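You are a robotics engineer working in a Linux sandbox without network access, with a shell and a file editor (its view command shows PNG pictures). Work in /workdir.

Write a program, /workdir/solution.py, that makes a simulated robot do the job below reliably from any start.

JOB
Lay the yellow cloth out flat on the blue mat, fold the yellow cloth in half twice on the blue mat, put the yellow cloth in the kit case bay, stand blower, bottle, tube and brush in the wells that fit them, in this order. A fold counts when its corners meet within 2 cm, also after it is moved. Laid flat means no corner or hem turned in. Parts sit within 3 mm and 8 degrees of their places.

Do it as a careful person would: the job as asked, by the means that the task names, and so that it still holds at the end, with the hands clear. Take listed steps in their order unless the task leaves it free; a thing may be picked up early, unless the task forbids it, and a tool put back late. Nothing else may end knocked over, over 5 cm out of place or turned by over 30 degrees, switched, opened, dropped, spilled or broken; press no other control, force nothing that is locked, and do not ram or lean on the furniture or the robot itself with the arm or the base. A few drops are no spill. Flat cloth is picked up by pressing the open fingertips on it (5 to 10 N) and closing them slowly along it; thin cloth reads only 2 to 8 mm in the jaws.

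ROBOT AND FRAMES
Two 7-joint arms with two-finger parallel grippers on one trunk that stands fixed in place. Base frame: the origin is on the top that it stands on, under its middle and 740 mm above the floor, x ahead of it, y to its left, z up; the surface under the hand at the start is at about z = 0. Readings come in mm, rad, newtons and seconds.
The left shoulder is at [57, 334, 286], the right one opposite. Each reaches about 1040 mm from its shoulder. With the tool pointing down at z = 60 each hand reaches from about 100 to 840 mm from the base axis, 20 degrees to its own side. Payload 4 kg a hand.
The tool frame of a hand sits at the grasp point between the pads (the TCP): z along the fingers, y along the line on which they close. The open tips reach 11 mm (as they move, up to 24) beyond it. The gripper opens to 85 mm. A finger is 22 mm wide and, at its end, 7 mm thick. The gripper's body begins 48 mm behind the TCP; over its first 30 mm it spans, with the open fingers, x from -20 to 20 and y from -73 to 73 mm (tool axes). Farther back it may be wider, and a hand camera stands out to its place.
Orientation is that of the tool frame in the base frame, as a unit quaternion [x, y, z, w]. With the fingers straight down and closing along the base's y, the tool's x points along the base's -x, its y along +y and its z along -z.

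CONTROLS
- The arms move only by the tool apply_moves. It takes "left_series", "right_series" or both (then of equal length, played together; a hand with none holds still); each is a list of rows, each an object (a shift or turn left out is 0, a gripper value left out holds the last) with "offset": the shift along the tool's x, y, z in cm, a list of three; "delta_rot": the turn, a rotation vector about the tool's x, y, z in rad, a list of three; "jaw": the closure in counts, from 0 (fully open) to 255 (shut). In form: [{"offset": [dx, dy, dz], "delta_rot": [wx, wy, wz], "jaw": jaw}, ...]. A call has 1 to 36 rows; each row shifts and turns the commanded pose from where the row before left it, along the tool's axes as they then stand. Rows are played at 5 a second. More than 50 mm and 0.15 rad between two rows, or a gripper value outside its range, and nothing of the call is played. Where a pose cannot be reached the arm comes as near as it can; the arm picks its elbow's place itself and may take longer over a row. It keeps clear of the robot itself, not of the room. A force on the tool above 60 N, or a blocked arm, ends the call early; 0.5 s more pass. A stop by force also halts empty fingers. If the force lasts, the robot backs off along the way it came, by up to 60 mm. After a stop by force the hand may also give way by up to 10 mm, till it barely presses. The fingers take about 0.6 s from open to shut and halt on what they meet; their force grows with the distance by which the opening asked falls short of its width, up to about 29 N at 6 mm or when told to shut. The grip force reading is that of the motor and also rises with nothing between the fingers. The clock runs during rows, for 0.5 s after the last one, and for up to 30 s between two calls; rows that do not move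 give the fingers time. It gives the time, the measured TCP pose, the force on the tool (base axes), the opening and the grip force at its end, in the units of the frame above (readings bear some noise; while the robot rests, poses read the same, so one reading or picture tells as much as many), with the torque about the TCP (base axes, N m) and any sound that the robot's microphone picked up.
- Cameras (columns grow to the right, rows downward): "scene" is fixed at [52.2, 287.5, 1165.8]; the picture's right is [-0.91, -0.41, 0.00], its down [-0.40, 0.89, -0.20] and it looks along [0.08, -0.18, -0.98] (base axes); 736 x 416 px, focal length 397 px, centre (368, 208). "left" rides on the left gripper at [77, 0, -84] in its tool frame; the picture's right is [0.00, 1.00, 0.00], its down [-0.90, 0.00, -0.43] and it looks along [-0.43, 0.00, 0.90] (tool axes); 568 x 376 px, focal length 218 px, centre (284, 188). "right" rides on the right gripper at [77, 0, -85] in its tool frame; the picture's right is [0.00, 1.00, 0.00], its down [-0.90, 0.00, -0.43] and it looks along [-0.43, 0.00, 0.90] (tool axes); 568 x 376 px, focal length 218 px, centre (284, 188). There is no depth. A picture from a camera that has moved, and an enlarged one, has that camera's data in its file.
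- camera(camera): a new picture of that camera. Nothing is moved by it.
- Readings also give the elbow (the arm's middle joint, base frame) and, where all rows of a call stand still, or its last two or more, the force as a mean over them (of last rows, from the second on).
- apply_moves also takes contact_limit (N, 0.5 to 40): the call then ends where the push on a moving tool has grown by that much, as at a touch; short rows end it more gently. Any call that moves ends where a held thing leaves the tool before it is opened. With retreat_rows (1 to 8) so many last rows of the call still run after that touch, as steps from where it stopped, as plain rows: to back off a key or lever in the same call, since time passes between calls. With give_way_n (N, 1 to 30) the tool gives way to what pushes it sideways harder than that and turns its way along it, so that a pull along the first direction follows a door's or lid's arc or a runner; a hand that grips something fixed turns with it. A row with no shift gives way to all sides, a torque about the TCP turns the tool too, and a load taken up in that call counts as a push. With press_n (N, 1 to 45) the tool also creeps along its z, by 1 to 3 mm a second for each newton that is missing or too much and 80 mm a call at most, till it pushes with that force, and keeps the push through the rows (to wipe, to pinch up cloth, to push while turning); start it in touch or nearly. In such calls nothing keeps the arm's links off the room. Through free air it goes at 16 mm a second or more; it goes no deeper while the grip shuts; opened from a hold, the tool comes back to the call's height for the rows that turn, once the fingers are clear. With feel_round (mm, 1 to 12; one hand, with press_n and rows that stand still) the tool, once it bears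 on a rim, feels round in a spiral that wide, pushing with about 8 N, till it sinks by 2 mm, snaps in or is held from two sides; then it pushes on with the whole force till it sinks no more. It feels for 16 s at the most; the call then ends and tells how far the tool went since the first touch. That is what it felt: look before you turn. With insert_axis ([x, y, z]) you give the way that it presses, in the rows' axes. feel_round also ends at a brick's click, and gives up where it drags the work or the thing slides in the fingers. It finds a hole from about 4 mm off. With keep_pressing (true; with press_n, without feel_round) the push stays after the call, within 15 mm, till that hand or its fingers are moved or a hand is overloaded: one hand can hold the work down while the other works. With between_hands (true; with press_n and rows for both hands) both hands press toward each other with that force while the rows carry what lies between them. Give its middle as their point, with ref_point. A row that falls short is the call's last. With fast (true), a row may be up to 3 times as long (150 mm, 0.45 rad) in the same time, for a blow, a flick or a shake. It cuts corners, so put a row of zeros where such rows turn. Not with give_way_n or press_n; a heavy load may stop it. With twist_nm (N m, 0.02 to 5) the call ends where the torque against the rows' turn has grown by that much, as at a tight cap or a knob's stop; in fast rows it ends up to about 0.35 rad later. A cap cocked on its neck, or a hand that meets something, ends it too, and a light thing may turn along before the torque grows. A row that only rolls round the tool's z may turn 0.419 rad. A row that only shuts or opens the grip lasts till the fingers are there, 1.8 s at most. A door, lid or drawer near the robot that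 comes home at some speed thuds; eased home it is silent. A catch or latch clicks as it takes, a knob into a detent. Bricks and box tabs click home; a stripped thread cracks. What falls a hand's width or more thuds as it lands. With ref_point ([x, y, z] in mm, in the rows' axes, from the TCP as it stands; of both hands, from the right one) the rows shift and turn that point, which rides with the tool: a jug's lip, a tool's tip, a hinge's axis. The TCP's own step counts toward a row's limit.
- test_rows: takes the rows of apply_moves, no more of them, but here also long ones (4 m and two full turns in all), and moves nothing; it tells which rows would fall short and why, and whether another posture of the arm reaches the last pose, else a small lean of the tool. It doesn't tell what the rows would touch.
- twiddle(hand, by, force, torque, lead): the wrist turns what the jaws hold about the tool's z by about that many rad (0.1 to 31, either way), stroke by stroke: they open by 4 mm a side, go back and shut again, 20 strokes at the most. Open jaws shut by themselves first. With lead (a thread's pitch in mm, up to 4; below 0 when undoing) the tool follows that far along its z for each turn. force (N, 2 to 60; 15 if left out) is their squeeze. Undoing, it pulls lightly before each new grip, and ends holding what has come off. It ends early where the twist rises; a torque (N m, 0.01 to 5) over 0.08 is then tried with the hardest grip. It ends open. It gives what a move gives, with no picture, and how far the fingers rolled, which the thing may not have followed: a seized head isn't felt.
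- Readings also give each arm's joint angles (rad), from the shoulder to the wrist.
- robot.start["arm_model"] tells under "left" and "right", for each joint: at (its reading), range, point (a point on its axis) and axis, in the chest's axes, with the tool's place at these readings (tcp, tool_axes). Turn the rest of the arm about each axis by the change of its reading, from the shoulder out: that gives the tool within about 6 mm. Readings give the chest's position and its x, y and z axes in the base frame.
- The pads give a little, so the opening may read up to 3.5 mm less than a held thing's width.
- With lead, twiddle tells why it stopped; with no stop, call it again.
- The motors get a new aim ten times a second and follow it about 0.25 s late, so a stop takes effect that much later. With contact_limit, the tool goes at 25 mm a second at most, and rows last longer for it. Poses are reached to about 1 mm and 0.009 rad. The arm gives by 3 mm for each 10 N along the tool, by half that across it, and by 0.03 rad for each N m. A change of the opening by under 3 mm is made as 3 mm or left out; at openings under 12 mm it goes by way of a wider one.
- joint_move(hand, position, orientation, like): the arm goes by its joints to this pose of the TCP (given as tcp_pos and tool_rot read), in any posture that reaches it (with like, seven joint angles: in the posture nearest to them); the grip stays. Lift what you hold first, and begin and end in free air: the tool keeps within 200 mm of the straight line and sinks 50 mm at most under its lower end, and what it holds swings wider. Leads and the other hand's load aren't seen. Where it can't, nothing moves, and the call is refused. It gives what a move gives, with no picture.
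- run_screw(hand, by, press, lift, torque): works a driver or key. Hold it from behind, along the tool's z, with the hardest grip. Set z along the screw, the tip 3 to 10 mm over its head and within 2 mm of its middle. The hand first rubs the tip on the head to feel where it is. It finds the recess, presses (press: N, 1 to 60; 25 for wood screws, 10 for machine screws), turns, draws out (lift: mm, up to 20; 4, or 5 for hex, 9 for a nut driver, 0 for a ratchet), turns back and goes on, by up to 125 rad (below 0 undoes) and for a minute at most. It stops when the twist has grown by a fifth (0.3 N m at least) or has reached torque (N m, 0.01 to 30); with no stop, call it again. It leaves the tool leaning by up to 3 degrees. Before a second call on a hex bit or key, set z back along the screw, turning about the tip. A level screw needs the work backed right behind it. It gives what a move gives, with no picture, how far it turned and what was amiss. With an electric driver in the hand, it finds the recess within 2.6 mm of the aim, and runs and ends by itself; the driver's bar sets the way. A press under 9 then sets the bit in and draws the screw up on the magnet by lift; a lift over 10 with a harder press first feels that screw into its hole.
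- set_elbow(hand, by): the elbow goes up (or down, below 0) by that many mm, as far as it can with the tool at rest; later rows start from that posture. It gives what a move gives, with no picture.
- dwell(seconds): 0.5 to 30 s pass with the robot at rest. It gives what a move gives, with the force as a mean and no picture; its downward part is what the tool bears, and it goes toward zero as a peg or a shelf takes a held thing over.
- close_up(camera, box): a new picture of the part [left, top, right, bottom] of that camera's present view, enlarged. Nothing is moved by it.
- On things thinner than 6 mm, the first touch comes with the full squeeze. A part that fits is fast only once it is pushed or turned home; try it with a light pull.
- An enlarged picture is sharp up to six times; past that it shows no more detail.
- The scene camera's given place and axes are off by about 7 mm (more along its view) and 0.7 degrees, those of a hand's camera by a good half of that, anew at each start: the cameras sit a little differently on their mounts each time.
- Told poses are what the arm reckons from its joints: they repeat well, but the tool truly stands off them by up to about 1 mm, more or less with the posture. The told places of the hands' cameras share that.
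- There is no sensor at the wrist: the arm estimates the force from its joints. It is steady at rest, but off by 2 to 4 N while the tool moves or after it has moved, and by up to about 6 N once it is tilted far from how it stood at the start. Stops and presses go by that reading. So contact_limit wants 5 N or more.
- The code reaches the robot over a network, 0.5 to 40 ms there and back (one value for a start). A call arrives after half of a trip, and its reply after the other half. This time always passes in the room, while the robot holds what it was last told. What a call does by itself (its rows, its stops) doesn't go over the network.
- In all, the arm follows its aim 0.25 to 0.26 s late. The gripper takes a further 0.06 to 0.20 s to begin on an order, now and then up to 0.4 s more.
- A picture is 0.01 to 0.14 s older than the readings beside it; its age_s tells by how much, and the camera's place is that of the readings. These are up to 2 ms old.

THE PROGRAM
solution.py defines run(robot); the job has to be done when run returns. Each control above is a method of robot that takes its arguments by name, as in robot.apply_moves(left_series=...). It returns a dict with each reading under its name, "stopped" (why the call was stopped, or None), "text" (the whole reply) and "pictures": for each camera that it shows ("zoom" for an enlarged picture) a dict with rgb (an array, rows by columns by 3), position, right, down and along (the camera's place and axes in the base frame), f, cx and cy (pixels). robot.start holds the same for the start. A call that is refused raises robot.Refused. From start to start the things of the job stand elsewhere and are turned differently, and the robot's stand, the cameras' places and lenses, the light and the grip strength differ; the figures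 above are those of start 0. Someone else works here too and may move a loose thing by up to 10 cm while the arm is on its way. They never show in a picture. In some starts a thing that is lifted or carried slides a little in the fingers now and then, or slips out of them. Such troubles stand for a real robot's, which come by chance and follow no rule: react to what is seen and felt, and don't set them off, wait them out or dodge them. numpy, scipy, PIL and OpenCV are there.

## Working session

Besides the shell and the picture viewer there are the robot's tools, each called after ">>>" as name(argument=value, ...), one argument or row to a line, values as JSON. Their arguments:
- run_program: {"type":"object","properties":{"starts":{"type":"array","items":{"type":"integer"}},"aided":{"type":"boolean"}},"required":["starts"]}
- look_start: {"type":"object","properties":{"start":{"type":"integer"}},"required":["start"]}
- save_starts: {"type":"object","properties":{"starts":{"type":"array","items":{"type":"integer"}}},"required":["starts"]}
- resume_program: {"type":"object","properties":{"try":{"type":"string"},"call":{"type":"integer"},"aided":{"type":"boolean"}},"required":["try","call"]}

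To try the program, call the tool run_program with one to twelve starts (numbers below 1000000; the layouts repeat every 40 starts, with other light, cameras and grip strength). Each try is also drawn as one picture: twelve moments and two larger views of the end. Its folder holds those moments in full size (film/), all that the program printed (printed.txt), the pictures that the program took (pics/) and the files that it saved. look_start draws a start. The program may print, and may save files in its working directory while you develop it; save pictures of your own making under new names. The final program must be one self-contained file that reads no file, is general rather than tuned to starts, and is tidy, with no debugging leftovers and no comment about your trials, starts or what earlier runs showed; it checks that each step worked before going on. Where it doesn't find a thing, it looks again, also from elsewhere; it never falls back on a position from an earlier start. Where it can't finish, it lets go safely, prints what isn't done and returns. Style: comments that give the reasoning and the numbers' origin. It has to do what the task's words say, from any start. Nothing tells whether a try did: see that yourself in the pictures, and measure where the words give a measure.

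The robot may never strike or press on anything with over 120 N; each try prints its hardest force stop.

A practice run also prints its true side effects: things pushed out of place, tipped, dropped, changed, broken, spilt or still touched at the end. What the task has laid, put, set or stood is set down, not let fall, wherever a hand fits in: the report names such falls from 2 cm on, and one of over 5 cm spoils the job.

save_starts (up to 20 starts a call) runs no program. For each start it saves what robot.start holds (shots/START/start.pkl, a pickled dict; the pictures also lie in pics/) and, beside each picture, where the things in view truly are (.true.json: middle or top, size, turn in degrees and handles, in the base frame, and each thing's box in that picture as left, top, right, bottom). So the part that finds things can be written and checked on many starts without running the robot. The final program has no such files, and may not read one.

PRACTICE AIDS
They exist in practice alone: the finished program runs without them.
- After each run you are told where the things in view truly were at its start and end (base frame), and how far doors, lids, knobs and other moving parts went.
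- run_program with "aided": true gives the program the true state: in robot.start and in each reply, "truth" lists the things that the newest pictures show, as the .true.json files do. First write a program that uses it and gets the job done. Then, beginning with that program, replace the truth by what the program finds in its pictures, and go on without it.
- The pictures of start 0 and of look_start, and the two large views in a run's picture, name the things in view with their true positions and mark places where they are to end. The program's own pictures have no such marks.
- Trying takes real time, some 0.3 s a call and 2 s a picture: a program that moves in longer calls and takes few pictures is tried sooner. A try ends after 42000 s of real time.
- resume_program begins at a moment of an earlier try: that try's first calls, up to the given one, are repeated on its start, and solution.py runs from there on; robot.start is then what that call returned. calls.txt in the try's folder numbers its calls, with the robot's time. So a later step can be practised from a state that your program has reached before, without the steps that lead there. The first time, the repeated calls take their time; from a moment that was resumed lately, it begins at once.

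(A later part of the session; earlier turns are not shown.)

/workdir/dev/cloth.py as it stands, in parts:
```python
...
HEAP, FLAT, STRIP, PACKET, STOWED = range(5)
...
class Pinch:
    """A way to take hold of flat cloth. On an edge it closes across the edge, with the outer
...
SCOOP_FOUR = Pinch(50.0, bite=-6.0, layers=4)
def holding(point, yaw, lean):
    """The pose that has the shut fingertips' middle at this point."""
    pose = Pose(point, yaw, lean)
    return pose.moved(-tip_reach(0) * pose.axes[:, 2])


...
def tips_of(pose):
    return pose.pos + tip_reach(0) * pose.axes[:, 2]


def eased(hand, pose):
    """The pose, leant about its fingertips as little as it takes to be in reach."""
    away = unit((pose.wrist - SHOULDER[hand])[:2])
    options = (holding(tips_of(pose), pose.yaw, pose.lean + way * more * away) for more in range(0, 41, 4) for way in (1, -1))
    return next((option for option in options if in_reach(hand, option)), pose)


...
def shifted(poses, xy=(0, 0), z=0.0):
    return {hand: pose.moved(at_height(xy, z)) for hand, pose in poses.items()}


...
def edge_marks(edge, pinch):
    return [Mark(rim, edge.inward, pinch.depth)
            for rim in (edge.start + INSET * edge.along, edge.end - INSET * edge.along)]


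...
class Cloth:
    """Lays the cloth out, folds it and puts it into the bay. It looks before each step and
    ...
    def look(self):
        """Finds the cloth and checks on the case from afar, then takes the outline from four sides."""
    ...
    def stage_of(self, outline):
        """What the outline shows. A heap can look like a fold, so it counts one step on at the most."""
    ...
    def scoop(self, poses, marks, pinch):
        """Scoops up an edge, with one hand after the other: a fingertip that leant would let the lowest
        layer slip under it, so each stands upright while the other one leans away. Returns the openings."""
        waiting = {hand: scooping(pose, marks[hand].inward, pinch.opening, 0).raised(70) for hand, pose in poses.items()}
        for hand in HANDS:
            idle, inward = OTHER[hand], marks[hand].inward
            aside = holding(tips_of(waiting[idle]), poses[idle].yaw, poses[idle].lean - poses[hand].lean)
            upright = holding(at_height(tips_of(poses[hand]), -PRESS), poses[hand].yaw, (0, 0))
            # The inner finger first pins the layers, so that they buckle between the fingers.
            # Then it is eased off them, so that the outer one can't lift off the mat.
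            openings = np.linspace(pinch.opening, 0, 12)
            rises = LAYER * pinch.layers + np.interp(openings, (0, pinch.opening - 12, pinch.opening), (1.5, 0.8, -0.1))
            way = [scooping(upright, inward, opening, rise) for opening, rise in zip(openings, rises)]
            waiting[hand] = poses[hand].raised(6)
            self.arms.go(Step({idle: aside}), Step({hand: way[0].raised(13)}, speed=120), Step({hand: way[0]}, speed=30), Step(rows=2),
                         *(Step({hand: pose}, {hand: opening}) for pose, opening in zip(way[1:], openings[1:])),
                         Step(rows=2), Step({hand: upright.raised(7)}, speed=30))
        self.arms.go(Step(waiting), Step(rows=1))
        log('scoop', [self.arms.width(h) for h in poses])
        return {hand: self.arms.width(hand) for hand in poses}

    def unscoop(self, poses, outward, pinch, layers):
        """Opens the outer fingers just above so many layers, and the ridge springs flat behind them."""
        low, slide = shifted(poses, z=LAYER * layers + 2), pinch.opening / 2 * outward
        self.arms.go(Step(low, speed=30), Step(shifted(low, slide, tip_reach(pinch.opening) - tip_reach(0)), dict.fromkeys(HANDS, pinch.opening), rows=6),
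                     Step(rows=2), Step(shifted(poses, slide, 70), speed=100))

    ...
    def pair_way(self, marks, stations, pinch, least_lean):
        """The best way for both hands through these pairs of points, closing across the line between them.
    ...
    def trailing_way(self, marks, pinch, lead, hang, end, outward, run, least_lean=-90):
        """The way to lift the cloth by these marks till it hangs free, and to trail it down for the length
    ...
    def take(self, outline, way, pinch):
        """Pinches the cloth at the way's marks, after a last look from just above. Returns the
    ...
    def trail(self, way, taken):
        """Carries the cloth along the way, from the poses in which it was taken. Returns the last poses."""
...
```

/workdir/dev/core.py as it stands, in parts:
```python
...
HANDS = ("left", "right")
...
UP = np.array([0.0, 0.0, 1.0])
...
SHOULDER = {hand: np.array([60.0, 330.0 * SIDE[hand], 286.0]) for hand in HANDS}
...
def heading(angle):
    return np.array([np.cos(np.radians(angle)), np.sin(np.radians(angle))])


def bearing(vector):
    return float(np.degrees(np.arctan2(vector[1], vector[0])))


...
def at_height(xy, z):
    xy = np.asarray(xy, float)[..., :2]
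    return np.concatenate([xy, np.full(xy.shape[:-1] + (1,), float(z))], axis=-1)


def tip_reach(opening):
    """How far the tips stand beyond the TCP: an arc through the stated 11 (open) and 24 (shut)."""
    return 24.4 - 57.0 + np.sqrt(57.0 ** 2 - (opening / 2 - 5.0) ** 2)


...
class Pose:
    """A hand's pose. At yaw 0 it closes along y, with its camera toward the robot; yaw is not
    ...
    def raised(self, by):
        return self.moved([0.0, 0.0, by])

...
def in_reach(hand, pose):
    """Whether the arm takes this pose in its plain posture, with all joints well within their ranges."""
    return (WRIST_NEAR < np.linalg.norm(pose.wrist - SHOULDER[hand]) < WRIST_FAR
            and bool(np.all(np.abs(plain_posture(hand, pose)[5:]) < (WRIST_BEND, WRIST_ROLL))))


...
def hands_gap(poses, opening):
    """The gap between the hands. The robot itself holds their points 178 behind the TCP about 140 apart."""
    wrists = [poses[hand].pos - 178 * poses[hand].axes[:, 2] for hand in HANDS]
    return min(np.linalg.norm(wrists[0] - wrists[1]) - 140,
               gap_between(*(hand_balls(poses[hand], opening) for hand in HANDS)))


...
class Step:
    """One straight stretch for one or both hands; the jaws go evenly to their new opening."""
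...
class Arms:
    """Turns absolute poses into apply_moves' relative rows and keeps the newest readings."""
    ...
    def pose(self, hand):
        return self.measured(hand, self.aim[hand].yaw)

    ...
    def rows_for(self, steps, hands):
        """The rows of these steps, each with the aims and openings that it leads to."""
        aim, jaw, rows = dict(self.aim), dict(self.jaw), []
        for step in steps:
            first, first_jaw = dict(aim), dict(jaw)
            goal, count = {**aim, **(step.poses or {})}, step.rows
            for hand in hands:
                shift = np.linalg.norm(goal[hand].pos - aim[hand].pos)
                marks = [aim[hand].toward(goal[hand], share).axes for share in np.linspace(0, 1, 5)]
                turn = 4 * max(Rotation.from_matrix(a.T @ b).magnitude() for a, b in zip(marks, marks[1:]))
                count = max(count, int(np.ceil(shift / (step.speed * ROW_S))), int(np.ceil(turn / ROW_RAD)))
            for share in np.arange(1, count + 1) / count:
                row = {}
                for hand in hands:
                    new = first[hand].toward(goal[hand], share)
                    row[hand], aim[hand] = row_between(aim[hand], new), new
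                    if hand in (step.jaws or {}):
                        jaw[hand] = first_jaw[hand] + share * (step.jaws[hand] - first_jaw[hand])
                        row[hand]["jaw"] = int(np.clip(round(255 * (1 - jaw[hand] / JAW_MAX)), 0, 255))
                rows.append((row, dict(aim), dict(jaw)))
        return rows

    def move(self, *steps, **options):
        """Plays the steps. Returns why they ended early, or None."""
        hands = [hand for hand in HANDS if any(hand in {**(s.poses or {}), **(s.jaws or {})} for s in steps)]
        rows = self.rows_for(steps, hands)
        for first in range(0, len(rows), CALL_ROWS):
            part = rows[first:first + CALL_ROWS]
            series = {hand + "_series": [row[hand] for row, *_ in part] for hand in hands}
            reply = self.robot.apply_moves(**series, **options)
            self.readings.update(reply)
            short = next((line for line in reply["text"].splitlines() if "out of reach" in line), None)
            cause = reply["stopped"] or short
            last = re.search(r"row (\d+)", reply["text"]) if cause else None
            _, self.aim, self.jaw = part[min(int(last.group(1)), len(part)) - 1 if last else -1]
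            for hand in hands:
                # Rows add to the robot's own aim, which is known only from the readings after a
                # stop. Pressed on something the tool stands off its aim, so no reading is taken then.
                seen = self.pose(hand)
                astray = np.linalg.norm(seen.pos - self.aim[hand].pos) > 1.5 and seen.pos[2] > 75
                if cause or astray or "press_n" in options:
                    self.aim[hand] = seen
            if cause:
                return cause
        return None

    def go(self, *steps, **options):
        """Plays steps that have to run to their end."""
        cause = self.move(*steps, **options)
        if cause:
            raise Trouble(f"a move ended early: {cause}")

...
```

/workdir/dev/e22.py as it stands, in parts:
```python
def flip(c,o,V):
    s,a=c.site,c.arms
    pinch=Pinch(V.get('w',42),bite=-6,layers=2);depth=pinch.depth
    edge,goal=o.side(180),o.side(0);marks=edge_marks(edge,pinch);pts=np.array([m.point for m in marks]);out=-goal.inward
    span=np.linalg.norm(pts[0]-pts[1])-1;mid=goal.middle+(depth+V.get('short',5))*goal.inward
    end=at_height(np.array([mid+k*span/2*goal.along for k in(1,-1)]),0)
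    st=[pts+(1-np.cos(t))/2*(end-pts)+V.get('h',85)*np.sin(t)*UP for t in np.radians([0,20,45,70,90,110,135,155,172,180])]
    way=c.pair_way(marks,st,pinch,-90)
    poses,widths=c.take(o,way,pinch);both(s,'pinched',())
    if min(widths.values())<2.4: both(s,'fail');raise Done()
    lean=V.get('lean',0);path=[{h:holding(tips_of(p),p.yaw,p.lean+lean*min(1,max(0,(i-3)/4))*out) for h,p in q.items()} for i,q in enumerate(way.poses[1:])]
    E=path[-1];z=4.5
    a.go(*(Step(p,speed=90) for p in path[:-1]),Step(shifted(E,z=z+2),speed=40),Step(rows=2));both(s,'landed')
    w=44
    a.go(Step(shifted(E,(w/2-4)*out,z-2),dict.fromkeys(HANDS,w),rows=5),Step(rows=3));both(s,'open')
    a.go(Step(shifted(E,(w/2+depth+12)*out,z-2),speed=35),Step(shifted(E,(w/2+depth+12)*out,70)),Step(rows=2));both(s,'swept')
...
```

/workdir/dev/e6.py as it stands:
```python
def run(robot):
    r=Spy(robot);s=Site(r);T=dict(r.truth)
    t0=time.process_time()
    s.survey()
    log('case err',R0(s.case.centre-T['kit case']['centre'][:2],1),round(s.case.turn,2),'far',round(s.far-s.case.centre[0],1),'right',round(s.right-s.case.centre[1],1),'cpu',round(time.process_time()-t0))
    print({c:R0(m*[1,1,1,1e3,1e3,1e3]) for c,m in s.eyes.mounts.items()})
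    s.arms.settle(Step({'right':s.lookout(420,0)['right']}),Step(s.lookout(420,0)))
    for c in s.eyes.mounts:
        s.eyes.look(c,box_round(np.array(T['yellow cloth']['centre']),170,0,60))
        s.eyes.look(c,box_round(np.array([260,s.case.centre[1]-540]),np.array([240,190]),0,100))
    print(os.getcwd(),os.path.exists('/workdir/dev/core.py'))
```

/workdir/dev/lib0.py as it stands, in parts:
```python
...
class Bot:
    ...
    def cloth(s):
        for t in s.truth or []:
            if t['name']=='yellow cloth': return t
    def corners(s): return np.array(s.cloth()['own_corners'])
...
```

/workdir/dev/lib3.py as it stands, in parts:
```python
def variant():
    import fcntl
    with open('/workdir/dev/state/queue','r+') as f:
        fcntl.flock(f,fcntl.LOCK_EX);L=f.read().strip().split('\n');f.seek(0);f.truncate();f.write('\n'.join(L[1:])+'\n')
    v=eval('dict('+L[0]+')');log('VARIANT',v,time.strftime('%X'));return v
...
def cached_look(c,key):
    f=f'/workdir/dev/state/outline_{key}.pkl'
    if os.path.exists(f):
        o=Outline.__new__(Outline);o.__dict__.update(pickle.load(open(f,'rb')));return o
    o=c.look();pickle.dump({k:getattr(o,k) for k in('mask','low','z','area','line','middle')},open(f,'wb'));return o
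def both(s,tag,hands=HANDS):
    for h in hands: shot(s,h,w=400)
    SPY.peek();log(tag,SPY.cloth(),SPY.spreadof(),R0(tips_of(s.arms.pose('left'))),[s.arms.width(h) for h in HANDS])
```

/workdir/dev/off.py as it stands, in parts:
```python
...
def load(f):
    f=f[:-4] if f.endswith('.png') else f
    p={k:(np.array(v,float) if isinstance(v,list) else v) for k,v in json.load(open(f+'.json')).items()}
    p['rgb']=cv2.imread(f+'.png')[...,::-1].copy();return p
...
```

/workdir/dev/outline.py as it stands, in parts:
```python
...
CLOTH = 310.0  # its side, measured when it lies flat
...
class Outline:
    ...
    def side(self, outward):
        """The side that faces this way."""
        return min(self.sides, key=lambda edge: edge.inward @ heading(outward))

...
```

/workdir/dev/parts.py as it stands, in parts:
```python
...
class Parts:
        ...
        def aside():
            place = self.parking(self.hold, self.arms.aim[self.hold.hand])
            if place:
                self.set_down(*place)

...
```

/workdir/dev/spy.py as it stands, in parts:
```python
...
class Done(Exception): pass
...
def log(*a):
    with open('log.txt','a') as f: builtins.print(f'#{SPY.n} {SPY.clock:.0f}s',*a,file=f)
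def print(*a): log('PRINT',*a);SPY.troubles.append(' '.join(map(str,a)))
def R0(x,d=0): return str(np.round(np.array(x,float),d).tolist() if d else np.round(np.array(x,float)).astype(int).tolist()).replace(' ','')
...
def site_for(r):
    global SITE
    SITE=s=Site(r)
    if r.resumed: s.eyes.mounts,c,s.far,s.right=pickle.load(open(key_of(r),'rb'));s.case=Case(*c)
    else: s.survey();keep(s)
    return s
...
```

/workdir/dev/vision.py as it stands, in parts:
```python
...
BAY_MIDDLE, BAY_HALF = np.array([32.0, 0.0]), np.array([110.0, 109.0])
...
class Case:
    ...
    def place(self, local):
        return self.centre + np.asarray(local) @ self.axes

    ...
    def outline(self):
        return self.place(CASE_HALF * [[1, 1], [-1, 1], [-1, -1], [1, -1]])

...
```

```bash
cd /workdir; cat dev/outline.py; cat sv pl ll
```

```text
# ---------------------------------------------------------------- the cloth's outline

CLOTH = 310.0  # its side, measured when it lies flat


@dataclass(frozen=True, eq=False)
class Edge:
    """A straight stretch of the outline, with the cloth on its left."""
    start: np.ndarray
    end: np.ndarray

    @property
    def length(self):
        return float(np.linalg.norm(self.end - self.start))

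    @property
    def along(self):
        return unit(self.end - self.start)

    @property
    def inward(self):
        return left_of(self.along)

    @property
    def middle(self):
        return (self.start + self.end) / 2


@dataclass(frozen=True, eq=False)
class Corner:
    """Where two straight stretches meet; gap is how far the outline stays short of that point."""
    tip: np.ndarray
    before: Edge
    after: Edge
    gap: float

    @property
    def angle(self):
        return 180.0 - wrap(bearing(self.after.along) - bearing(self.before.along))

    @property
    def inward(self):
        return unit(self.after.along - self.before.along)


def fit_line(points):
    middle = points.mean(axis=0)
    along = np.linalg.svd(points - middle, full_matrices=False)[2][0]
    return middle, along * np.sign(along @ (points[-1] - points[0]))


def meeting(first, second):
    """Where two lines, each a point and a direction, cross."""
    (p, u), (q, v) = first, second
    return p + u * ((q - p) @ left_of(v)) / (u @ left_of(v) or 1e-9)


def largest_patch(cover):
    """The largest patch of a plan with 1 mm cells, and its border: anticlockwise, a point each mm."""
    labels, count = ndimage.label(ndimage.binary_opening(cover > 0.5))
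    areas = np.bincount(labels.ravel())[1:]
    if count == 0 or areas.max() < 1500:
        raise Trouble("the yellow cloth wasn't found")
    mask = ndimage.binary_fill_holes(labels == 1 + np.argmax(areas))
    contours, _ = cv2.findContours(mask.astype(np.uint8), cv2.RETR_EXTERNAL, cv2.CHAIN_APPROX_NONE)
    line = ndimage.gaussian_filter1d(max(contours, key=len)[:, 0, ::-1].astype(float), 1.5, axis=0, mode="wrap")
    if cv2.contourArea(line.astype(np.float32), oriented=True) < 0:
        line = line[::-1]
    line = np.vstack([line, line[:1]])
    way = np.concatenate([[0], np.cumsum(np.linalg.norm(np.diff(line, axis=0), axis=1))])
    return mask, np.column_stack([np.interp(np.arange(0, way[-1], 1.0), way, line[:, axis]) for axis in (0, 1)])


def sharp_bends(line):
    """Where a border turns outward by over 35 degrees between the 12 mm before and the 12 mm after."""
    back, ahead = line - np.roll(line, 12, axis=0), np.roll(line, -12, axis=0) - line
    bend = wrap(np.degrees(np.arctan2(ahead[:, 1], ahead[:, 0]) - np.arctan2(back[:, 1], back[:, 0])))
    return np.flatnonzero((bend > 35) & (bend == ndimage.maximum_filter1d(bend, 21, mode="wrap")))


class Outline:
    """The cloth's footprint. Raised folds seem to cover more than they do, each view in another
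    direction, so a spot counts only if all views that show it are yellow there."""

    def __init__(self, views, low, high, z=1.0):
        points = at_height(grid(low, high, 1.0), z)
        seen = np.array([view.shows(points) & view.clear_of_hand(points) for view in views])
        yellow = np.array([view.sample(view.colours["yellow"], points) for view in views])
        self.mask, line = largest_patch(np.where(seen, yellow, 1.0).min(axis=0) * seen.any(axis=0))
        self.views, self.low, self.z, self.area = views, np.array(low, float), z, float(self.mask.sum())
        self.line, self.middle = self.low + line, self.low + np.argwhere(self.mask).mean(axis=0)

    def covers(self, xy):
        cells = np.round(np.asarray(xy) - self.low).astype(int)
        inside = np.all((cells >= 0) & (cells < self.mask.shape), axis=-1)
        cells = np.clip(cells, 0, np.array(self.mask.shape) - 1)
        return inside & self.mask[cells[..., 0], cells[..., 1]]

    def run_from(self, index, way, play=1.0):
        """The outline from a tip on, forward (way 1) or back (-1), for as long as it is straight."""
        points = self.line[(index + way * np.arange(5, 340)) % len(self.line)]
        for count in range(16, len(points), 4):
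            middle, along = fit_line(points[:count])
            if np.abs((points[:count] - middle) @ left_of(along)).max() > play * (1.5 + 0.015 * count):
                return points[:max(count - int(9 * play), 12)]
        return points

    def rim(self, point, inward):
        """How far inward of this point the cloth begins, over the width of a finger."""
        depths = np.arange(-14, 15)
        spots = point + np.arange(-8, 9, 4)[:, None, None] * left_of(inward) + depths[:, None] * inward
        return float(np.median(depths[0] - 0.5 + np.sum(~self.covers(spots), axis=1)))

    @cached_property
    def corners(self):
        """The outline's sharp outward bends."""
        corners = []
        for index in sharp_bends(self.line):
            runs = [self.run_from(index, way) for way in (-1, 1)]
            # Near the tip an edge is followed more closely than by the line through all of it.
            before, after = (fit_line(run[:40]) for run in runs)
            if abs(before[1] @ left_of(after[1])) > 0.3:
                tip = meeting(before, after)
                corners.append(Corner(tip, Edge(runs[0][-1], tip), Edge(tip, runs[1][-1]),
                                      float(np.linalg.norm(self.line - tip, axis=1).min())))
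        return corners

    def stray(self, edge):
        """How far the outline strays from a straight edge."""
        return cdist(np.linspace(edge.start, edge.end, 40), self.line).min(axis=1).max()

    @property
    def square_corners(self):
        return [corner for corner in self.corners if abs(corner.angle - 90) < 20 and corner.gap < 7
                and min(corner.before.length, corner.after.length) > 25]

    @cached_property
    def hems(self):
        """Whole sides of the cloth that lie free between two square corners, each with its flaws in mm."""
        hems = []
        for first, second in itertools.permutations(self.square_corners, 2):
            edge = Edge(first.tip, second.tip)
            if (abs(edge.length - CLOTH) < 25 and self.stray(edge) < 25
                    and min(first.after.along @ edge.along, second.before.along @ edge.along) > 0.93):
                hems.append((edge, abs(edge.length - CLOTH) + first.gap + second.gap
                             + (abs(first.angle - 90) + abs(second.angle - 90)) / 2))
        return hems

    @cached_property
    def hem_parts(self):
        """The fairly straight stretches that begin at a square corner."""
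        parts = []
        for corner in self.square_corners:
            index = np.argmin(np.linalg.norm(self.line - corner.tip, axis=1))
            parts += [Edge(self.run_from(index, -1, 2)[-1], corner.tip), Edge(corner.tip, self.run_from(index, 1, 2)[-1])]
        return parts

    @cached_property
    def sides(self):
        """The four straight lines that fit the outline best, as edges in anticlockwise order."""
        box = cv2.boxPoints(cv2.minAreaRect(self.line.astype(np.float32))).astype(float)
        box = box[np.argsort([bearing(point - self.middle) for point in box])]
        ends = [int(np.argmin(np.linalg.norm(self.line - point, axis=1))) for point in box]
        lines = []
        for first, last in zip(ends, np.roll(ends, -1)):
            count = (last - first) % len(self.line)
            lines.append(fit_line(np.roll(self.line, -first, axis=0)[count // 12:max(count - count // 12, 2)]))
        tips = [meeting(lines[i - 1], lines[i]) for i in range(4)]
        return [Edge(tips[i - 1], tips[i]) for i in range(4)]

    @property
    def side_pairs(self):
        """The lengths of the opposite sides."""
        return [(self.sides[first].length, self.sides[first + 2].length) for first in (0, 1)]

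    @property
    def least_reach(self):
        """The shortest distance between the outline's four tips; a hem that is tucked under shortens it."""
        tips = np.array([self.line[np.argmax(self.line @ (edge.start - self.middle))] for edge in self.sides])
        return np.linalg.norm(tips - np.roll(tips, 1, axis=0), axis=1).min()

    def side(self, outward):
        """The side that faces this way."""
        return min(self.sides, key=lambda edge: edge.inward @ heading(outward))

    def shift_in(self, view, point):
        """How far the cloth round this point has shifted in a new, closer view; None if it isn't there."""
        half, play = 30, 14
        near = grid(point - half, point + half + 0.5, 1.0)
        wide = at_height(grid(point - half - play, point + half + play + 0.5, 1.0), self.z)
        seen = (view.shows(wide) & view.clear_of_hand(wide, 0.08)).astype(np.float32)
        signs = seen * (2 * view.sample(view.colours["yellow"], wide) - 1)
        known = (2.0 * self.covers(near) - 1).astype(np.float32)
        agree = (cv2.matchTemplate(signs, known, cv2.TM_CCORR)
                 / np.maximum(cv2.matchTemplate(seen, np.ones_like(known), cv2.TM_CCORR), 0.4 * known.size))
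        shifts = grid((-play, -play), (play + 1, play + 1), 1.0)
        best = np.unravel_index(np.argmax(agree - 0.002 * np.linalg.norm(shifts, axis=-1)), agree.shape)
        log('shift', R0(shifts[best]), round(float(agree[best]), 2))
        return shifts[best] if agree[best] > 0.7 and np.abs(shifts[best]).max() < play else None
#!/bin/bash
cd /workdir; d=$(ls -d runs/*_start* | tail -1); ./pl ${d#runs/} . ${1:-150} | head -${2:-14}; python3 -c "
import cv2;im=cv2.imread('$d/side.png');cv2.imwrite('pics/a.png',im[im.max(axis=(1,2))>0])"
#!/bin/bash
# pl RUN_start [from-pattern] [width]
sed -n "/${2:-.}/,\$p" /workdir/runs/$1/log.txt | grep -vE "look o|locate|unwind" | tr -d "'" | sed 's/PRINT Trying again/T/' | cut -c1-${3:-130}
#!/bin/bash
cd /workdir; d=$(ls -d runs/*_start* | tail -1); grep -vE "look" $d/log.txt | cut -c1-${1:-170} | tr -d "'" ; python3 mont.py pics/a.png 3 340 $d/o0[1-6].png
```

```bash
cd /workdir; sed -i "s/if min(widths.values())<2.4: both(s,'fail');raise Done()/if min(widths.values())<0.3: both(s,'fail');raise Done()/" dev/e22.py; echo "w=42" > dev/state/queue; ./mk core vision survey outline hang cloth parts spy lib3 e22
```

```text
(no output)
```

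>>> resume_program(
  try="020_start11",
  call=294,
  aided=true,
)

```text
start 11: the program ran to its end; ended at 444 s after 22 calls; force stops 0; side effects: none; picture: runs/037_start11/film.png
truly, at the start (base frame, mm): yellow cloth middle [256.0, -31.0, 16.0], its own corners [[302.0, -169.0, 1.0], [236.0, -82.0, 2.0], [288.0, 77.0, 1.0], [283.0, -52.0, 34.0]], 25% lying open; blue mat top [235.0, -40.0, 0.0], turned 90.0 degrees; kit case bay top [377.0, 260.0, 4.0], turned 90.0 degrees; air blower middle [179.0, -324.0, 58.0], turned -146.0 degrees; lens fluid bottle middle [153.0, -167.0, 40.0], turned 176.0 degrees; swab tube middle [273.0, -245.0, 40.0], turned -76.0 degrees; lens brush middle [294.0, -288.0, 37.0], turned 58.0 degrees; kit case middle [345.0, 260.0, 14.0], turned 90.0 degrees
truly, at the end (base frame, mm): yellow cloth middle [492.0, -88.0, 1.0], its own corners [[559.0, -6.0, -14.0], [539.0, -9.0, 10.0], [555.0, -1.0, 4.0], [559.0, -6.0, -10.0]], 24% lying open; blue mat top [235.0, -40.0, 0.0], turned 90.0 degrees; kit case bay top [377.0, 260.0, 4.0], turned 90.0 degrees; swab tube middle [256.0, -364.0, 40.0], turned -46.0 degrees; kit case middle [345.0, 260.0, 14.0], turned 90.0 degrees
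Trouble('a move ended early: stopped in row 12 (right hand): the held thing left the tool; the commanded pose is now the measured one') 444s stages  troubles 0
```

```bash
cd /workdir; ./sv 200 30
```

```text
#4 413s VARIANT {w: 42} 04:03:40
#7 420s way 50 [(272, -15), (-268, 5), (270, -15), (-270, 5)]
#8 420s shift [1,1] 0.98
#9 420s shift [-1,3] 0.98
#12 434s scoop [1.9, 2.6]
#13 434s pinched [[516,-13,1],[234,-13,20],[234,0,29],[513,-12,1]] top 37 open 0.46 MISS1 16 [235,-19,9] [1.9, 2.6]
#17 439s landed [[518,-12,1],[474,-15,22],[474,-3,31],[515,-13,2]] top 37 open 0.26 MISS1 15 MISS2 54 [474,-22,11] [1.9, 2.6]
#21 441s open [[524,-8,1],[488,-18,19],[510,-4,16],[521,-8,2]] top 27 open 0.26 MISS1 26 MISS2 41 [492,-22,6] [44.2, 54.4]
#22 444s    ! [stopped in row 12 (right hand): the held thing left the tool; the commanded pose is now the measured one]
#22 444s Traceback (most recent call last):
  File "solution.py", line 2226, in run
    try: f(r);end=ok
         ~^^^
  File "solution.py", line 2284, in run
    V=variant();s=site_for(r);c=Cloth(s);o=cached_look(c,strip11);flip(c,o,V)
                                                                    ~~~~^^^^^^^
  File "solution.py", line 2276, in flip
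    a.go(Step(shifted(E,(w/2+depth+12)*out,z-2),speed=35),Step(shifted(E,(w/2+depth+12)*out,70)),Step(rows=2));both(s,swept)
    ~~~~^^^^^^^^^^^^^^^^^^^^^^^^^^^^^^^^^^^^^^^^^^^^^^^^^^^^^^^^^^^^^^^^^^^^^^^^^^^^^^^^^^^^^^^^^^^^^^^^^^^^^^
  File "solution.py", line 297, in go
    raise Trouble(f"a move ended early: {cause}")
<run_path>.Trouble: a move ended early: stopped in row 12 (right hand): the held thing left the tool; the commanded pose is now the measured one
```

View /workdir/pics/a.png

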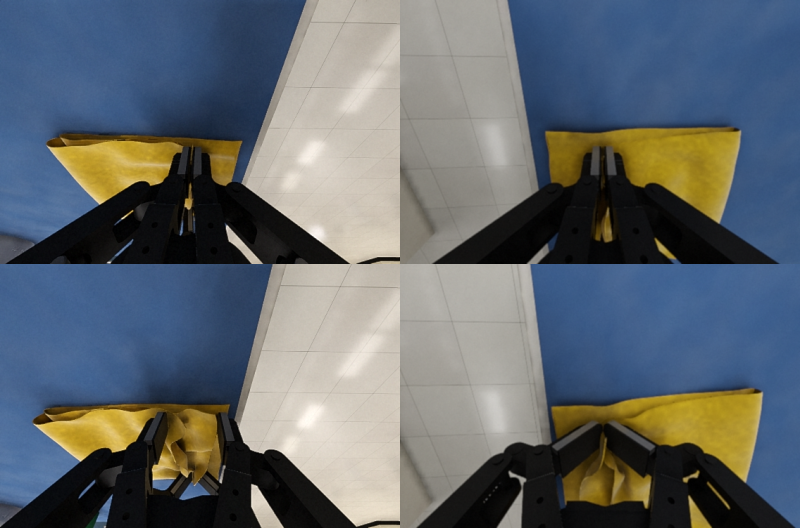

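```bash
cd /workdir; cat > dev/e22.py <<'EOF'
def flip(c,o,V):
    s,a=c.site,c.arms
    pinch=Pinch(V.get('w',42),bite=-6,layers=2);depth=pinch.depth
    edge,goal=o.side(180),o.side(0);marks=edge_marks(edge,pinch);pts=np.array([m.point for m in marks]);out=-goal.inward
    span=np.linalg.norm(pts[0]-pts[1])-1;mid=goal.middle+(depth+V.get('short',5))*goal.inward
    end=at_height(np.array([mid+k*span/2*goal.along for k in(1,-1)]),0)
    st=[pts+(1-np.cos(t))/2*(end-pts)+V.get('h',85)*np.sin(t)*UP for t in np.radians([0,20,45,70,90,110,135,155,172,180])]
    way=c.pair_way(marks,st,pinch,-90)
    poses,widths=c.take(o,way,pinch)
    if min(widths.values())<0.3: both(s,'fail');raise Done()
    path=way.poses[1:];E=path[-1];z=V.get('z',10);zs=V.get('zs',8)
    a.go(*(Step(p,speed=90) for p in path[:-1]),Step(shifted(E,z=z),speed=40),Step(rows=2));both(s,'landed',())
    w=60;drop=tip_reach(w)-tip_reach(0)
    a.go(Step(shifted(E,(w/2-3)*out,z+drop/3),dict.fromkeys(HANDS,w),rows=6),Step(rows=3));both(s,'open')
    a.go(Step(shifted(E,(w/2-3)*out,zs+drop),speed=35),Step(shifted(E,(w/2+depth+10)*out,zs+drop),speed=35),Step(shifted(E,(w/2+depth+14)*out,70)),Step(rows=2));both(s,'swept')
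def stow2(c,outline):
    s=c.site;case,edge,depth=s.case,outline.side(0),SCOOP_FOUR.depth
    way=c.trailing_way(edge_marks(edge,SCOOP_FOUR),SCOOP_FOUR,bearing(-edge.inward),CLOTH/2-depth+12,case.place(BAY_MIDDLE+[CLOTH/4-depth,0]),case.turn,135)
    poses,widths=c.take(outline,way,SCOOP_FOUR);both(s,'scooped',())
    end=c.trail(way,poses);c.unscoop(end,heading(case.turn),SCOOP_FOUR,4);both(s,'stowed')
@guarded
def run(r):
    V=variant();s=site_for(r);c=Cloth(s);o=cached_look(c,'strip11');flip(c,o,V)
    if V.get('stow') and cdist(SPY.corners(),SPY.corners()).max()<25:
        c.stage=STRIP;o=c.look();log('STAGE',c.stage_of(o));stow2(c,o)
EOF
echo "w=42,stow=1" > dev/state/queue; ./mk core vision survey outline hang cloth parts spy lib3 e22
```

```text
(no output)
```

>>> resume_program(
  try="020_start11",
  call=294,
  aided=true,
)

```text
start 11: the program ran to its end; ended at 445 s after 22 calls; force stops 0; side effects: none; picture: runs/038_start11/film.png
truly, at the start (base frame, mm): yellow cloth middle [256.0, -31.0, 16.0], its own corners [[302.0, -169.0, 1.0], [236.0, -82.0, 2.0], [288.0, 77.0, 1.0], [283.0, -52.0, 34.0]], 25% lying open; blue mat top [235.0, -40.0, 0.0], turned 90.0 degrees; kit case bay top [377.0, 260.0, 4.0], turned 90.0 degrees; air blower middle [179.0, -324.0, 58.0], turned -146.0 degrees; lens fluid bottle middle [153.0, -167.0, 40.0], turned 176.0 degrees; swab tube middle [273.0, -245.0, 40.0], turned -76.0 degrees; lens brush middle [294.0, -288.0, 37.0], turned 58.0 degrees; kit case middle [345.0, 260.0, 14.0], turned 90.0 degrees
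truly, at the end (base frame, mm): yellow cloth middle [504.0, -84.0, -2.0], its own corners [[553.0, -3.0, -36.0], [549.0, -2.0, 5.0], [561.0, 3.0, -16.0], [557.0, -5.0, -32.0]], 22% lying open; blue mat top [235.0, -40.0, 0.0], turned 90.0 degrees; kit case bay top [377.0, 260.0, 4.0], turned 90.0 degrees; lens fluid bottle middle [399.0, -365.0, 40.0], turned -93.0 degrees; kit case middle [345.0, 260.0, 14.0], turned 90.0 degrees
ok 445s stages  troubles 0
```

```bash
cd /workdir; ./sv 200 30
```

```text
#4 413s VARIANT {w: 42, stow: 1} 04:12:53
#7 420s way 50 [(272, -15), (-268, 5), (270, -15), (-270, 5)]
#8 420s shift [1,1] 0.98
#9 420s shift [-1,3] 0.98
#12 434s scoop [1.9, 2.6]
#14 439s landed [[517,-9,1],[475,-15,25],[475,-4,34],[514,-8,1]] top 40 open 0.26 MISS1 14 MISS2 54 [475,-21,13] [1.9, 2.6]
#18 442s open [[541,-7,1],[509,-7,10],[530,-3,8],[538,-6,1]] top 22 open 0.27 MISS1 21 MISS2 33 [502,-21,12] [60.5, 66.6]
#22 445s swept [[554,-3,-36],[549,-2,5],[561,3,-16],[557,-5,-32]] top 19 open 0.22 MISS1 25 MISS2 41 [554,-20,74] [60.5, 59.5]
```

View /workdir/pics/a.png

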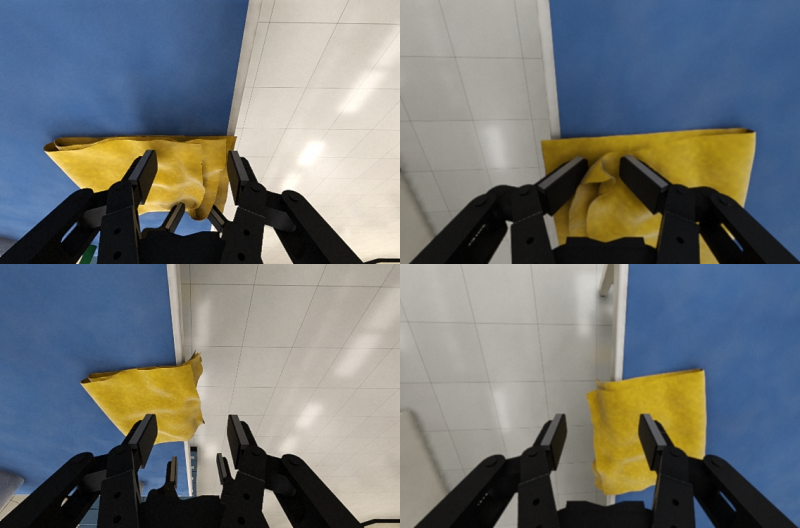

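```bash
cd /workdir; ls runs/038_start11/pics | tail -20; tail -22 runs/038_start11/calls.txt | cut -c1-150; python3 - <<'EOF'
import json,glob,numpy as np
for f in sorted(glob.glob('runs/038_start11/pics/*.json')):
    if 'true' in f or 'scene' in f: continue
    j=json.load(open(f))
    if 'position' not in j: print(f,list(j)); continue
    r,d,al=(np.array(j[k]) for k in('right','down','along'))
    x=-0.9*d-0.43*al;z=-0.43*d+0.9*al;x/=np.linalg.norm(x);z/=np.linalg.norm(z)
    print(f[-16:],np.round(np.array(j['position'])-77*x+84.5*z+24.4*z,1),np.round(z,3))
EOF
```

```text
337_right.json
337_right.png
341_zoom.json
341_zoom.png
342_zoom.json
342_zoom.png
348_scene.json
348_scene.png
350_left.json
350_left.png
351_right.json
351_right.png
352_scene.json
352_scene.png
354_left.json
354_left.png
355_right.json
355_right.png
356_scene.json
356_scene.png
295 412.9 s dwell
296 413.0 s camera
297 413.0 s camera
298 413.0 s camera
299 413.2 s test_rows
300 420.1 s apply_moves
301 420.1 s test_rows
302 420.1 s close_up
303 420.2 s close_up
304 426.8 s apply_moves
305 432.8 s apply_moves
306 433.8 s apply_moves
307 439.1 s apply_moves
308 439.1 s camera
309 442.0 s apply_moves
310 442.0 s camera
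311 442.0 s camera
312 442.1 s camera
313 445.2 s apply_moves
314 445.2 s camera
315 445.3 s camera
316 445.3 s camera
cs/333_zoom.json [ 377.  -269.1  358.5] [-0.147  0.398 -0.906]
cs/336_left.json [476.8 103.2 358.2] [-0.145 -0.399 -0.905]
s/337_right.json [ 377.1 -269.2  358.4] [-0.147  0.398 -0.906]
cs/341_zoom.json [212.  -19.3  73.3] [ 0.007 -0.258 -0.966]
cs/342_zoom.json [ 216.3 -144.    71.2] [-0.002 -0.09  -0.996]
cs/350_left.json [502.6 -21.1  11.8] [ 0.005 -0.256 -0.967]
s/351_right.json [ 500.8 -139.2  -11.2] [-0.082 -0.102 -0.991]
cs/354_left.json [554.9 -20.9  74. ] [ 0.005 -0.256 -0.967]
s/355_right.json [ 557.8 -139.1   42.3] [-0.086 -0.106 -0.991]
```

```bash
cd /workdir; python3 - <<'EOF'
import re
p='dev/core.py';s=open(p).read()
old=s[s.index("            for hand in hands:\n                # Rows add to"):s.index("            if cause:\n                return cause")]
new='''            # Rows add to the robot's own aim, which is known only from the readings. These don't show
            # it while the tool presses on something, or while the robot holds it off a limit.
            apart = hands_gap(self.aim, max(self.jaw.values())) > 15
            for hand in hands:
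                seen = self.pose(hand)
                free = apart and seen.pos[2] > 75 and in_reach(hand, self.aim[hand])
                if DEBUG and not cause and np.linalg.norm(seen.pos - self.aim[hand].pos) > 4: log('OFF', hand, free, R0(seen.pos - self.aim[hand].pos), R0(seen.lean - self.aim[hand].lean))
                if cause or "press_n" in options or free and np.linalg.norm(seen.pos - self.aim[hand].pos) > 1.5:
                    self.aim[hand] = seen
'''
s=s.replace(old,new);open(p,'w').write(s)
p='dev/cloth.py';s=open(p).read()
s=s.replace("aside = holding(tips_of(waiting[idle]), poses[idle].yaw, poses[idle].lean - poses[hand].lean)","aside = eased(idle, holding(tips_of(waiting[idle]), poses[idle].yaw, poses[idle].lean - poses[hand].lean))")
s=s.replace("            waiting[hand] = poses[hand].raised(6)\n","            waiting[hand] = poses[hand].raised(6)\n            log('aside', R0(aside.lean), round(hands_gap({idle: aside, hand: way[0]}, pinch.opening)), in_reach(hand, way[0]))\n")
open(p,'w').write(s)
EOF
echo "w=42,stow=1" > dev/state/queue; ./mk core vision survey outline hang cloth parts spy lib3 e22
```

```text
(no output)
```

>>> resume_program(
  try="020_start11",
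  call=294,
  aided=true,
)

```text
start 11: the program ran to its end; ended at 443 s after 19 calls; force stops 0; side effects: none; picture: runs/039_start11/film.png
truly, at the start (base frame, mm): yellow cloth middle [256.0, -31.0, 16.0], its own corners [[302.0, -169.0, 1.0], [236.0, -82.0, 2.0], [288.0, 77.0, 1.0], [283.0, -52.0, 34.0]], 25% lying open; blue mat top [235.0, -40.0, 0.0], turned 90.0 degrees; kit case bay top [377.0, 260.0, 4.0], turned 90.0 degrees; air blower middle [179.0, -324.0, 58.0], turned -146.0 degrees; lens fluid bottle middle [153.0, -167.0, 40.0], turned 176.0 degrees; swab tube middle [273.0, -245.0, 40.0], turned -76.0 degrees; lens brush middle [294.0, -288.0, 37.0], turned 58.0 degrees; kit case middle [345.0, 260.0, 14.0], turned 90.0 degrees
truly, at the end (base frame, mm): yellow cloth middle [498.0, -86.0, 0.0], its own corners [[558.0, 1.0, -21.0], [536.0, -6.0, 9.0], [560.0, 0.0, -1.0], [560.0, 0.0, -16.0]], 23% lying open; blue mat top [235.0, -40.0, 0.0], turned 90.0 degrees; kit case bay top [377.0, 260.0, 4.0], turned 90.0 degrees; swab tube middle [256.0, -364.0, 40.0], turned -46.0 degrees; kit case middle [345.0, 260.0, 14.0], turned 90.0 degrees
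Trouble('a move ended early: stopped in row 12 (right hand): the held thing left the tool; the commanded pose is now the measured one') 444s stages  troubles 0
```

```bash
cd /workdir; ./sv 200 30
```

```text
#4 413s VARIANT {w: 42, stow: 1} 04:18:55
#7 420s way 50 [(272, -15), (-268, 5), (270, -15), (-270, 5)]
#8 420s shift [1,1] 0.98
#9 420s shift [-1,3] 0.98
#9 420s aside [7,-5] 18 True
#10 426s aside [0,10] 20 False
#11 432s OFF right False [0,4,1] [5,1]
#12 433s scoop [1.9, 9.0]
#13 438s OFF right False [2,5,-8] [5,1]
#14 438s landed [[522,-9,1],[474,-16,23],[474,-4,34],[519,-8,1]] top 41 open 0.27 MISS1 16 MISS2 58 [475,-21,13] [1.9, 9.0]
#15 440s OFF right False [0,3,-19] [5,1]
#18 440s open [[535,-3,1],[502,-10,8],[526,-7,12],[532,-3,1]] top 21 open 0.27 MISS1 25 MISS2 34 [502,-21,12] [59.5, 65.6]
#19 444s    ! [stopped in row 12 (right hand): the held thing left the tool; the commanded pose is now the measured one]
#19 444s Traceback (most recent call last):
  File "solution.py", line 2229, in run
    try: f(r);end=ok
         ~^^^
  File "solution.py", line 2286, in run
    V=variant();s=site_for(r);c=Cloth(s);o=cached_look(c,strip11);flip(c,o,V)
                                                                    ~~~~^^^^^^^
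  File "solution.py", line 2278, in flip
    a.go(Step(shifted(E,(w/2-3)*out,zs+drop),speed=35),Step(shifted(E,(w/2+depth+10)*out,zs+drop),speed=35),Step(shifted(E,(w/2+depth+14)*out,70)),Step(rows=2));both(s,swept)
    ~~~~^^^^^^^^^^^^^^^^^^^^^^^^^^^^^^^^^^^^^^^^^^^^^^^^^^^^^^^^^^^^^^^^^^^^^^^^^^^^^^^^^^^^^^^^^^^^^^^^^^^^^^^^^^^^^^^^^^^^^^^^^^^^^^^^^^^^^^^^^^^^^^^^^^^^^^^^
  File "solution.py", line 299, in go
    raise Trouble(f"a move ended early: {cause}")
<run_path>.Trouble: a move ended early: stopped in row 12 (right hand): the held thing left the tool; the commanded pose is now the measured one
```

View /workdir/pics/a.png

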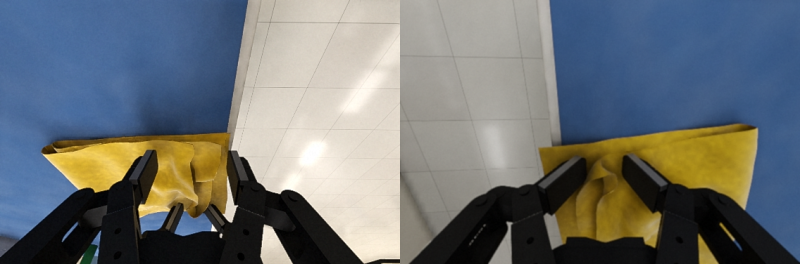

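```bash
cd /workdir; cat > dev/e23.py <<'EOF'
@guarded
def run(r):
    a=Arms(r)
    def raw(*steps,tag=''):
        hands=[h for h in HANDS if any(h in (s.poses or {}) for s in steps)];rows=a.rows_for(list(steps)+[Step(rows=2)],hands)
        rep=r.apply_moves(**{h+'_series':[row[h] for row,*_ in rows] for h in hands});a.readings.update(rep);_,a.aim,a.jaw=rows[-1]
        log(tag,*[(h[0],round(np.linalg.norm(a.pose(h).wrist-SHOULDER[h])),R0(a.pose(h).pos-a.aim[h].pos,1),R0(a.pose(h).lean-a.aim[h].lean,1),round(a.pose(h).yaw-a.aim[h].yaw,1),R0(np.degrees(a.readings[h+'_joint angles']))) for h in hands])
        return rep
    home={'left':Pose([420,200,160],90),'right':Pose([420,-200,160],-90)}
    a.go(Step(home),Step(rows=2));raw(Step(home),tag='home')
    raw(Step({'right':Pose([240,-150,140],-90)}),tag='near1')
    raw(Step({'right':home['right']}),tag='back')
    rep=raw(Step({'right':Pose([190,-170,140],-90)}),tag='near2');log([l for l in rep['text'].split('\n') if not l.startswith(('left_','right_','chest','clock'))])
    raw(Step({'right':home['right']}),tag='back')
    a.aim={h:a.pose(h) for h in HANDS};raw(Step(home),tag='home')
    rep=raw(Step({'left':Pose([420,55,160],90),'right':Pose([420,-55,160],-90)}),tag='close');log([l for l in rep['text'].split('\n') if not l.startswith(('left_','right_','chest','clock'))])
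    raw(Step(home),tag='back')
    a.aim={h:a.pose(h) for h in HANDS};raw(Step(home),tag='home')
    raw(Step({'right':Pose([190,-170,140],-90)}),Step({'right':home['right']}),tag='there and back')
EOF
./mk core spy e23
```

```text
(no output)
```

>>> run_program(
  starts=[11],
  aided=true,
)

```text
start 11: the program ran to its end; ended at 20 s after 11 calls; force stops 0; side effects: none; picture: runs/040_start11/film.png
truly, at the start (base frame, mm): yellow cloth middle [256.0, -31.0, 16.0], its own corners [[302.0, -169.0, 1.0], [236.0, -82.0, 2.0], [288.0, 77.0, 1.0], [283.0, -52.0, 34.0]], 25% lying open; blue mat top [235.0, -40.0, 0.0], turned 90.0 degrees; kit case bay top [377.0, 260.0, 4.0], turned 90.0 degrees; air blower middle [179.0, -324.0, 58.0], turned -146.0 degrees; lens fluid bottle middle [153.0, -167.0, 40.0], turned 176.0 degrees; swab tube middle [273.0, -245.0, 40.0], turned -76.0 degrees; lens brush middle [294.0, -288.0, 37.0], turned 58.0 degrees; kit case middle [345.0, 260.0, 14.0], turned 90.0 degrees
truly, at the end (base frame, mm): yellow cloth middle [256.0, -31.0, 16.0], its own corners [[302.0, -169.0, 1.0], [236.0, -82.0, 2.0], [288.0, 77.0, 1.0], [283.0, -52.0, 34.0]], 25% lying open; blue mat top [235.0, -40.0, 0.0], turned 90.0 degrees; kit case bay top [377.0, 260.0, 4.0], turned 90.0 degrees; air blower middle [179.0, -324.0, 58.0], turned -146.0 degrees; lens fluid bottle middle [153.0, -167.0, 40.0], turned 176.0 degrees; swab tube middle [273.0, -245.0, 40.0], turned -76.0 degrees; lens brush middle [294.0, -288.0, 37.0], turned 58.0 degrees; kit case middle [345.0, 260.0, 14.0], turned 90.0 degrees; brown shipping box lid flap middle [315.0, 543.0, 2.0], turned to 0.0 degrees (shut 90.0, open 0.0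)
truly, parts that move: brown shipping box lid flap turns from 90 (shut) to 0 (open) degrees: 0 at the start, 0 to 0 on the way, 0 at the end
ok 20s stages  troubles 0
```

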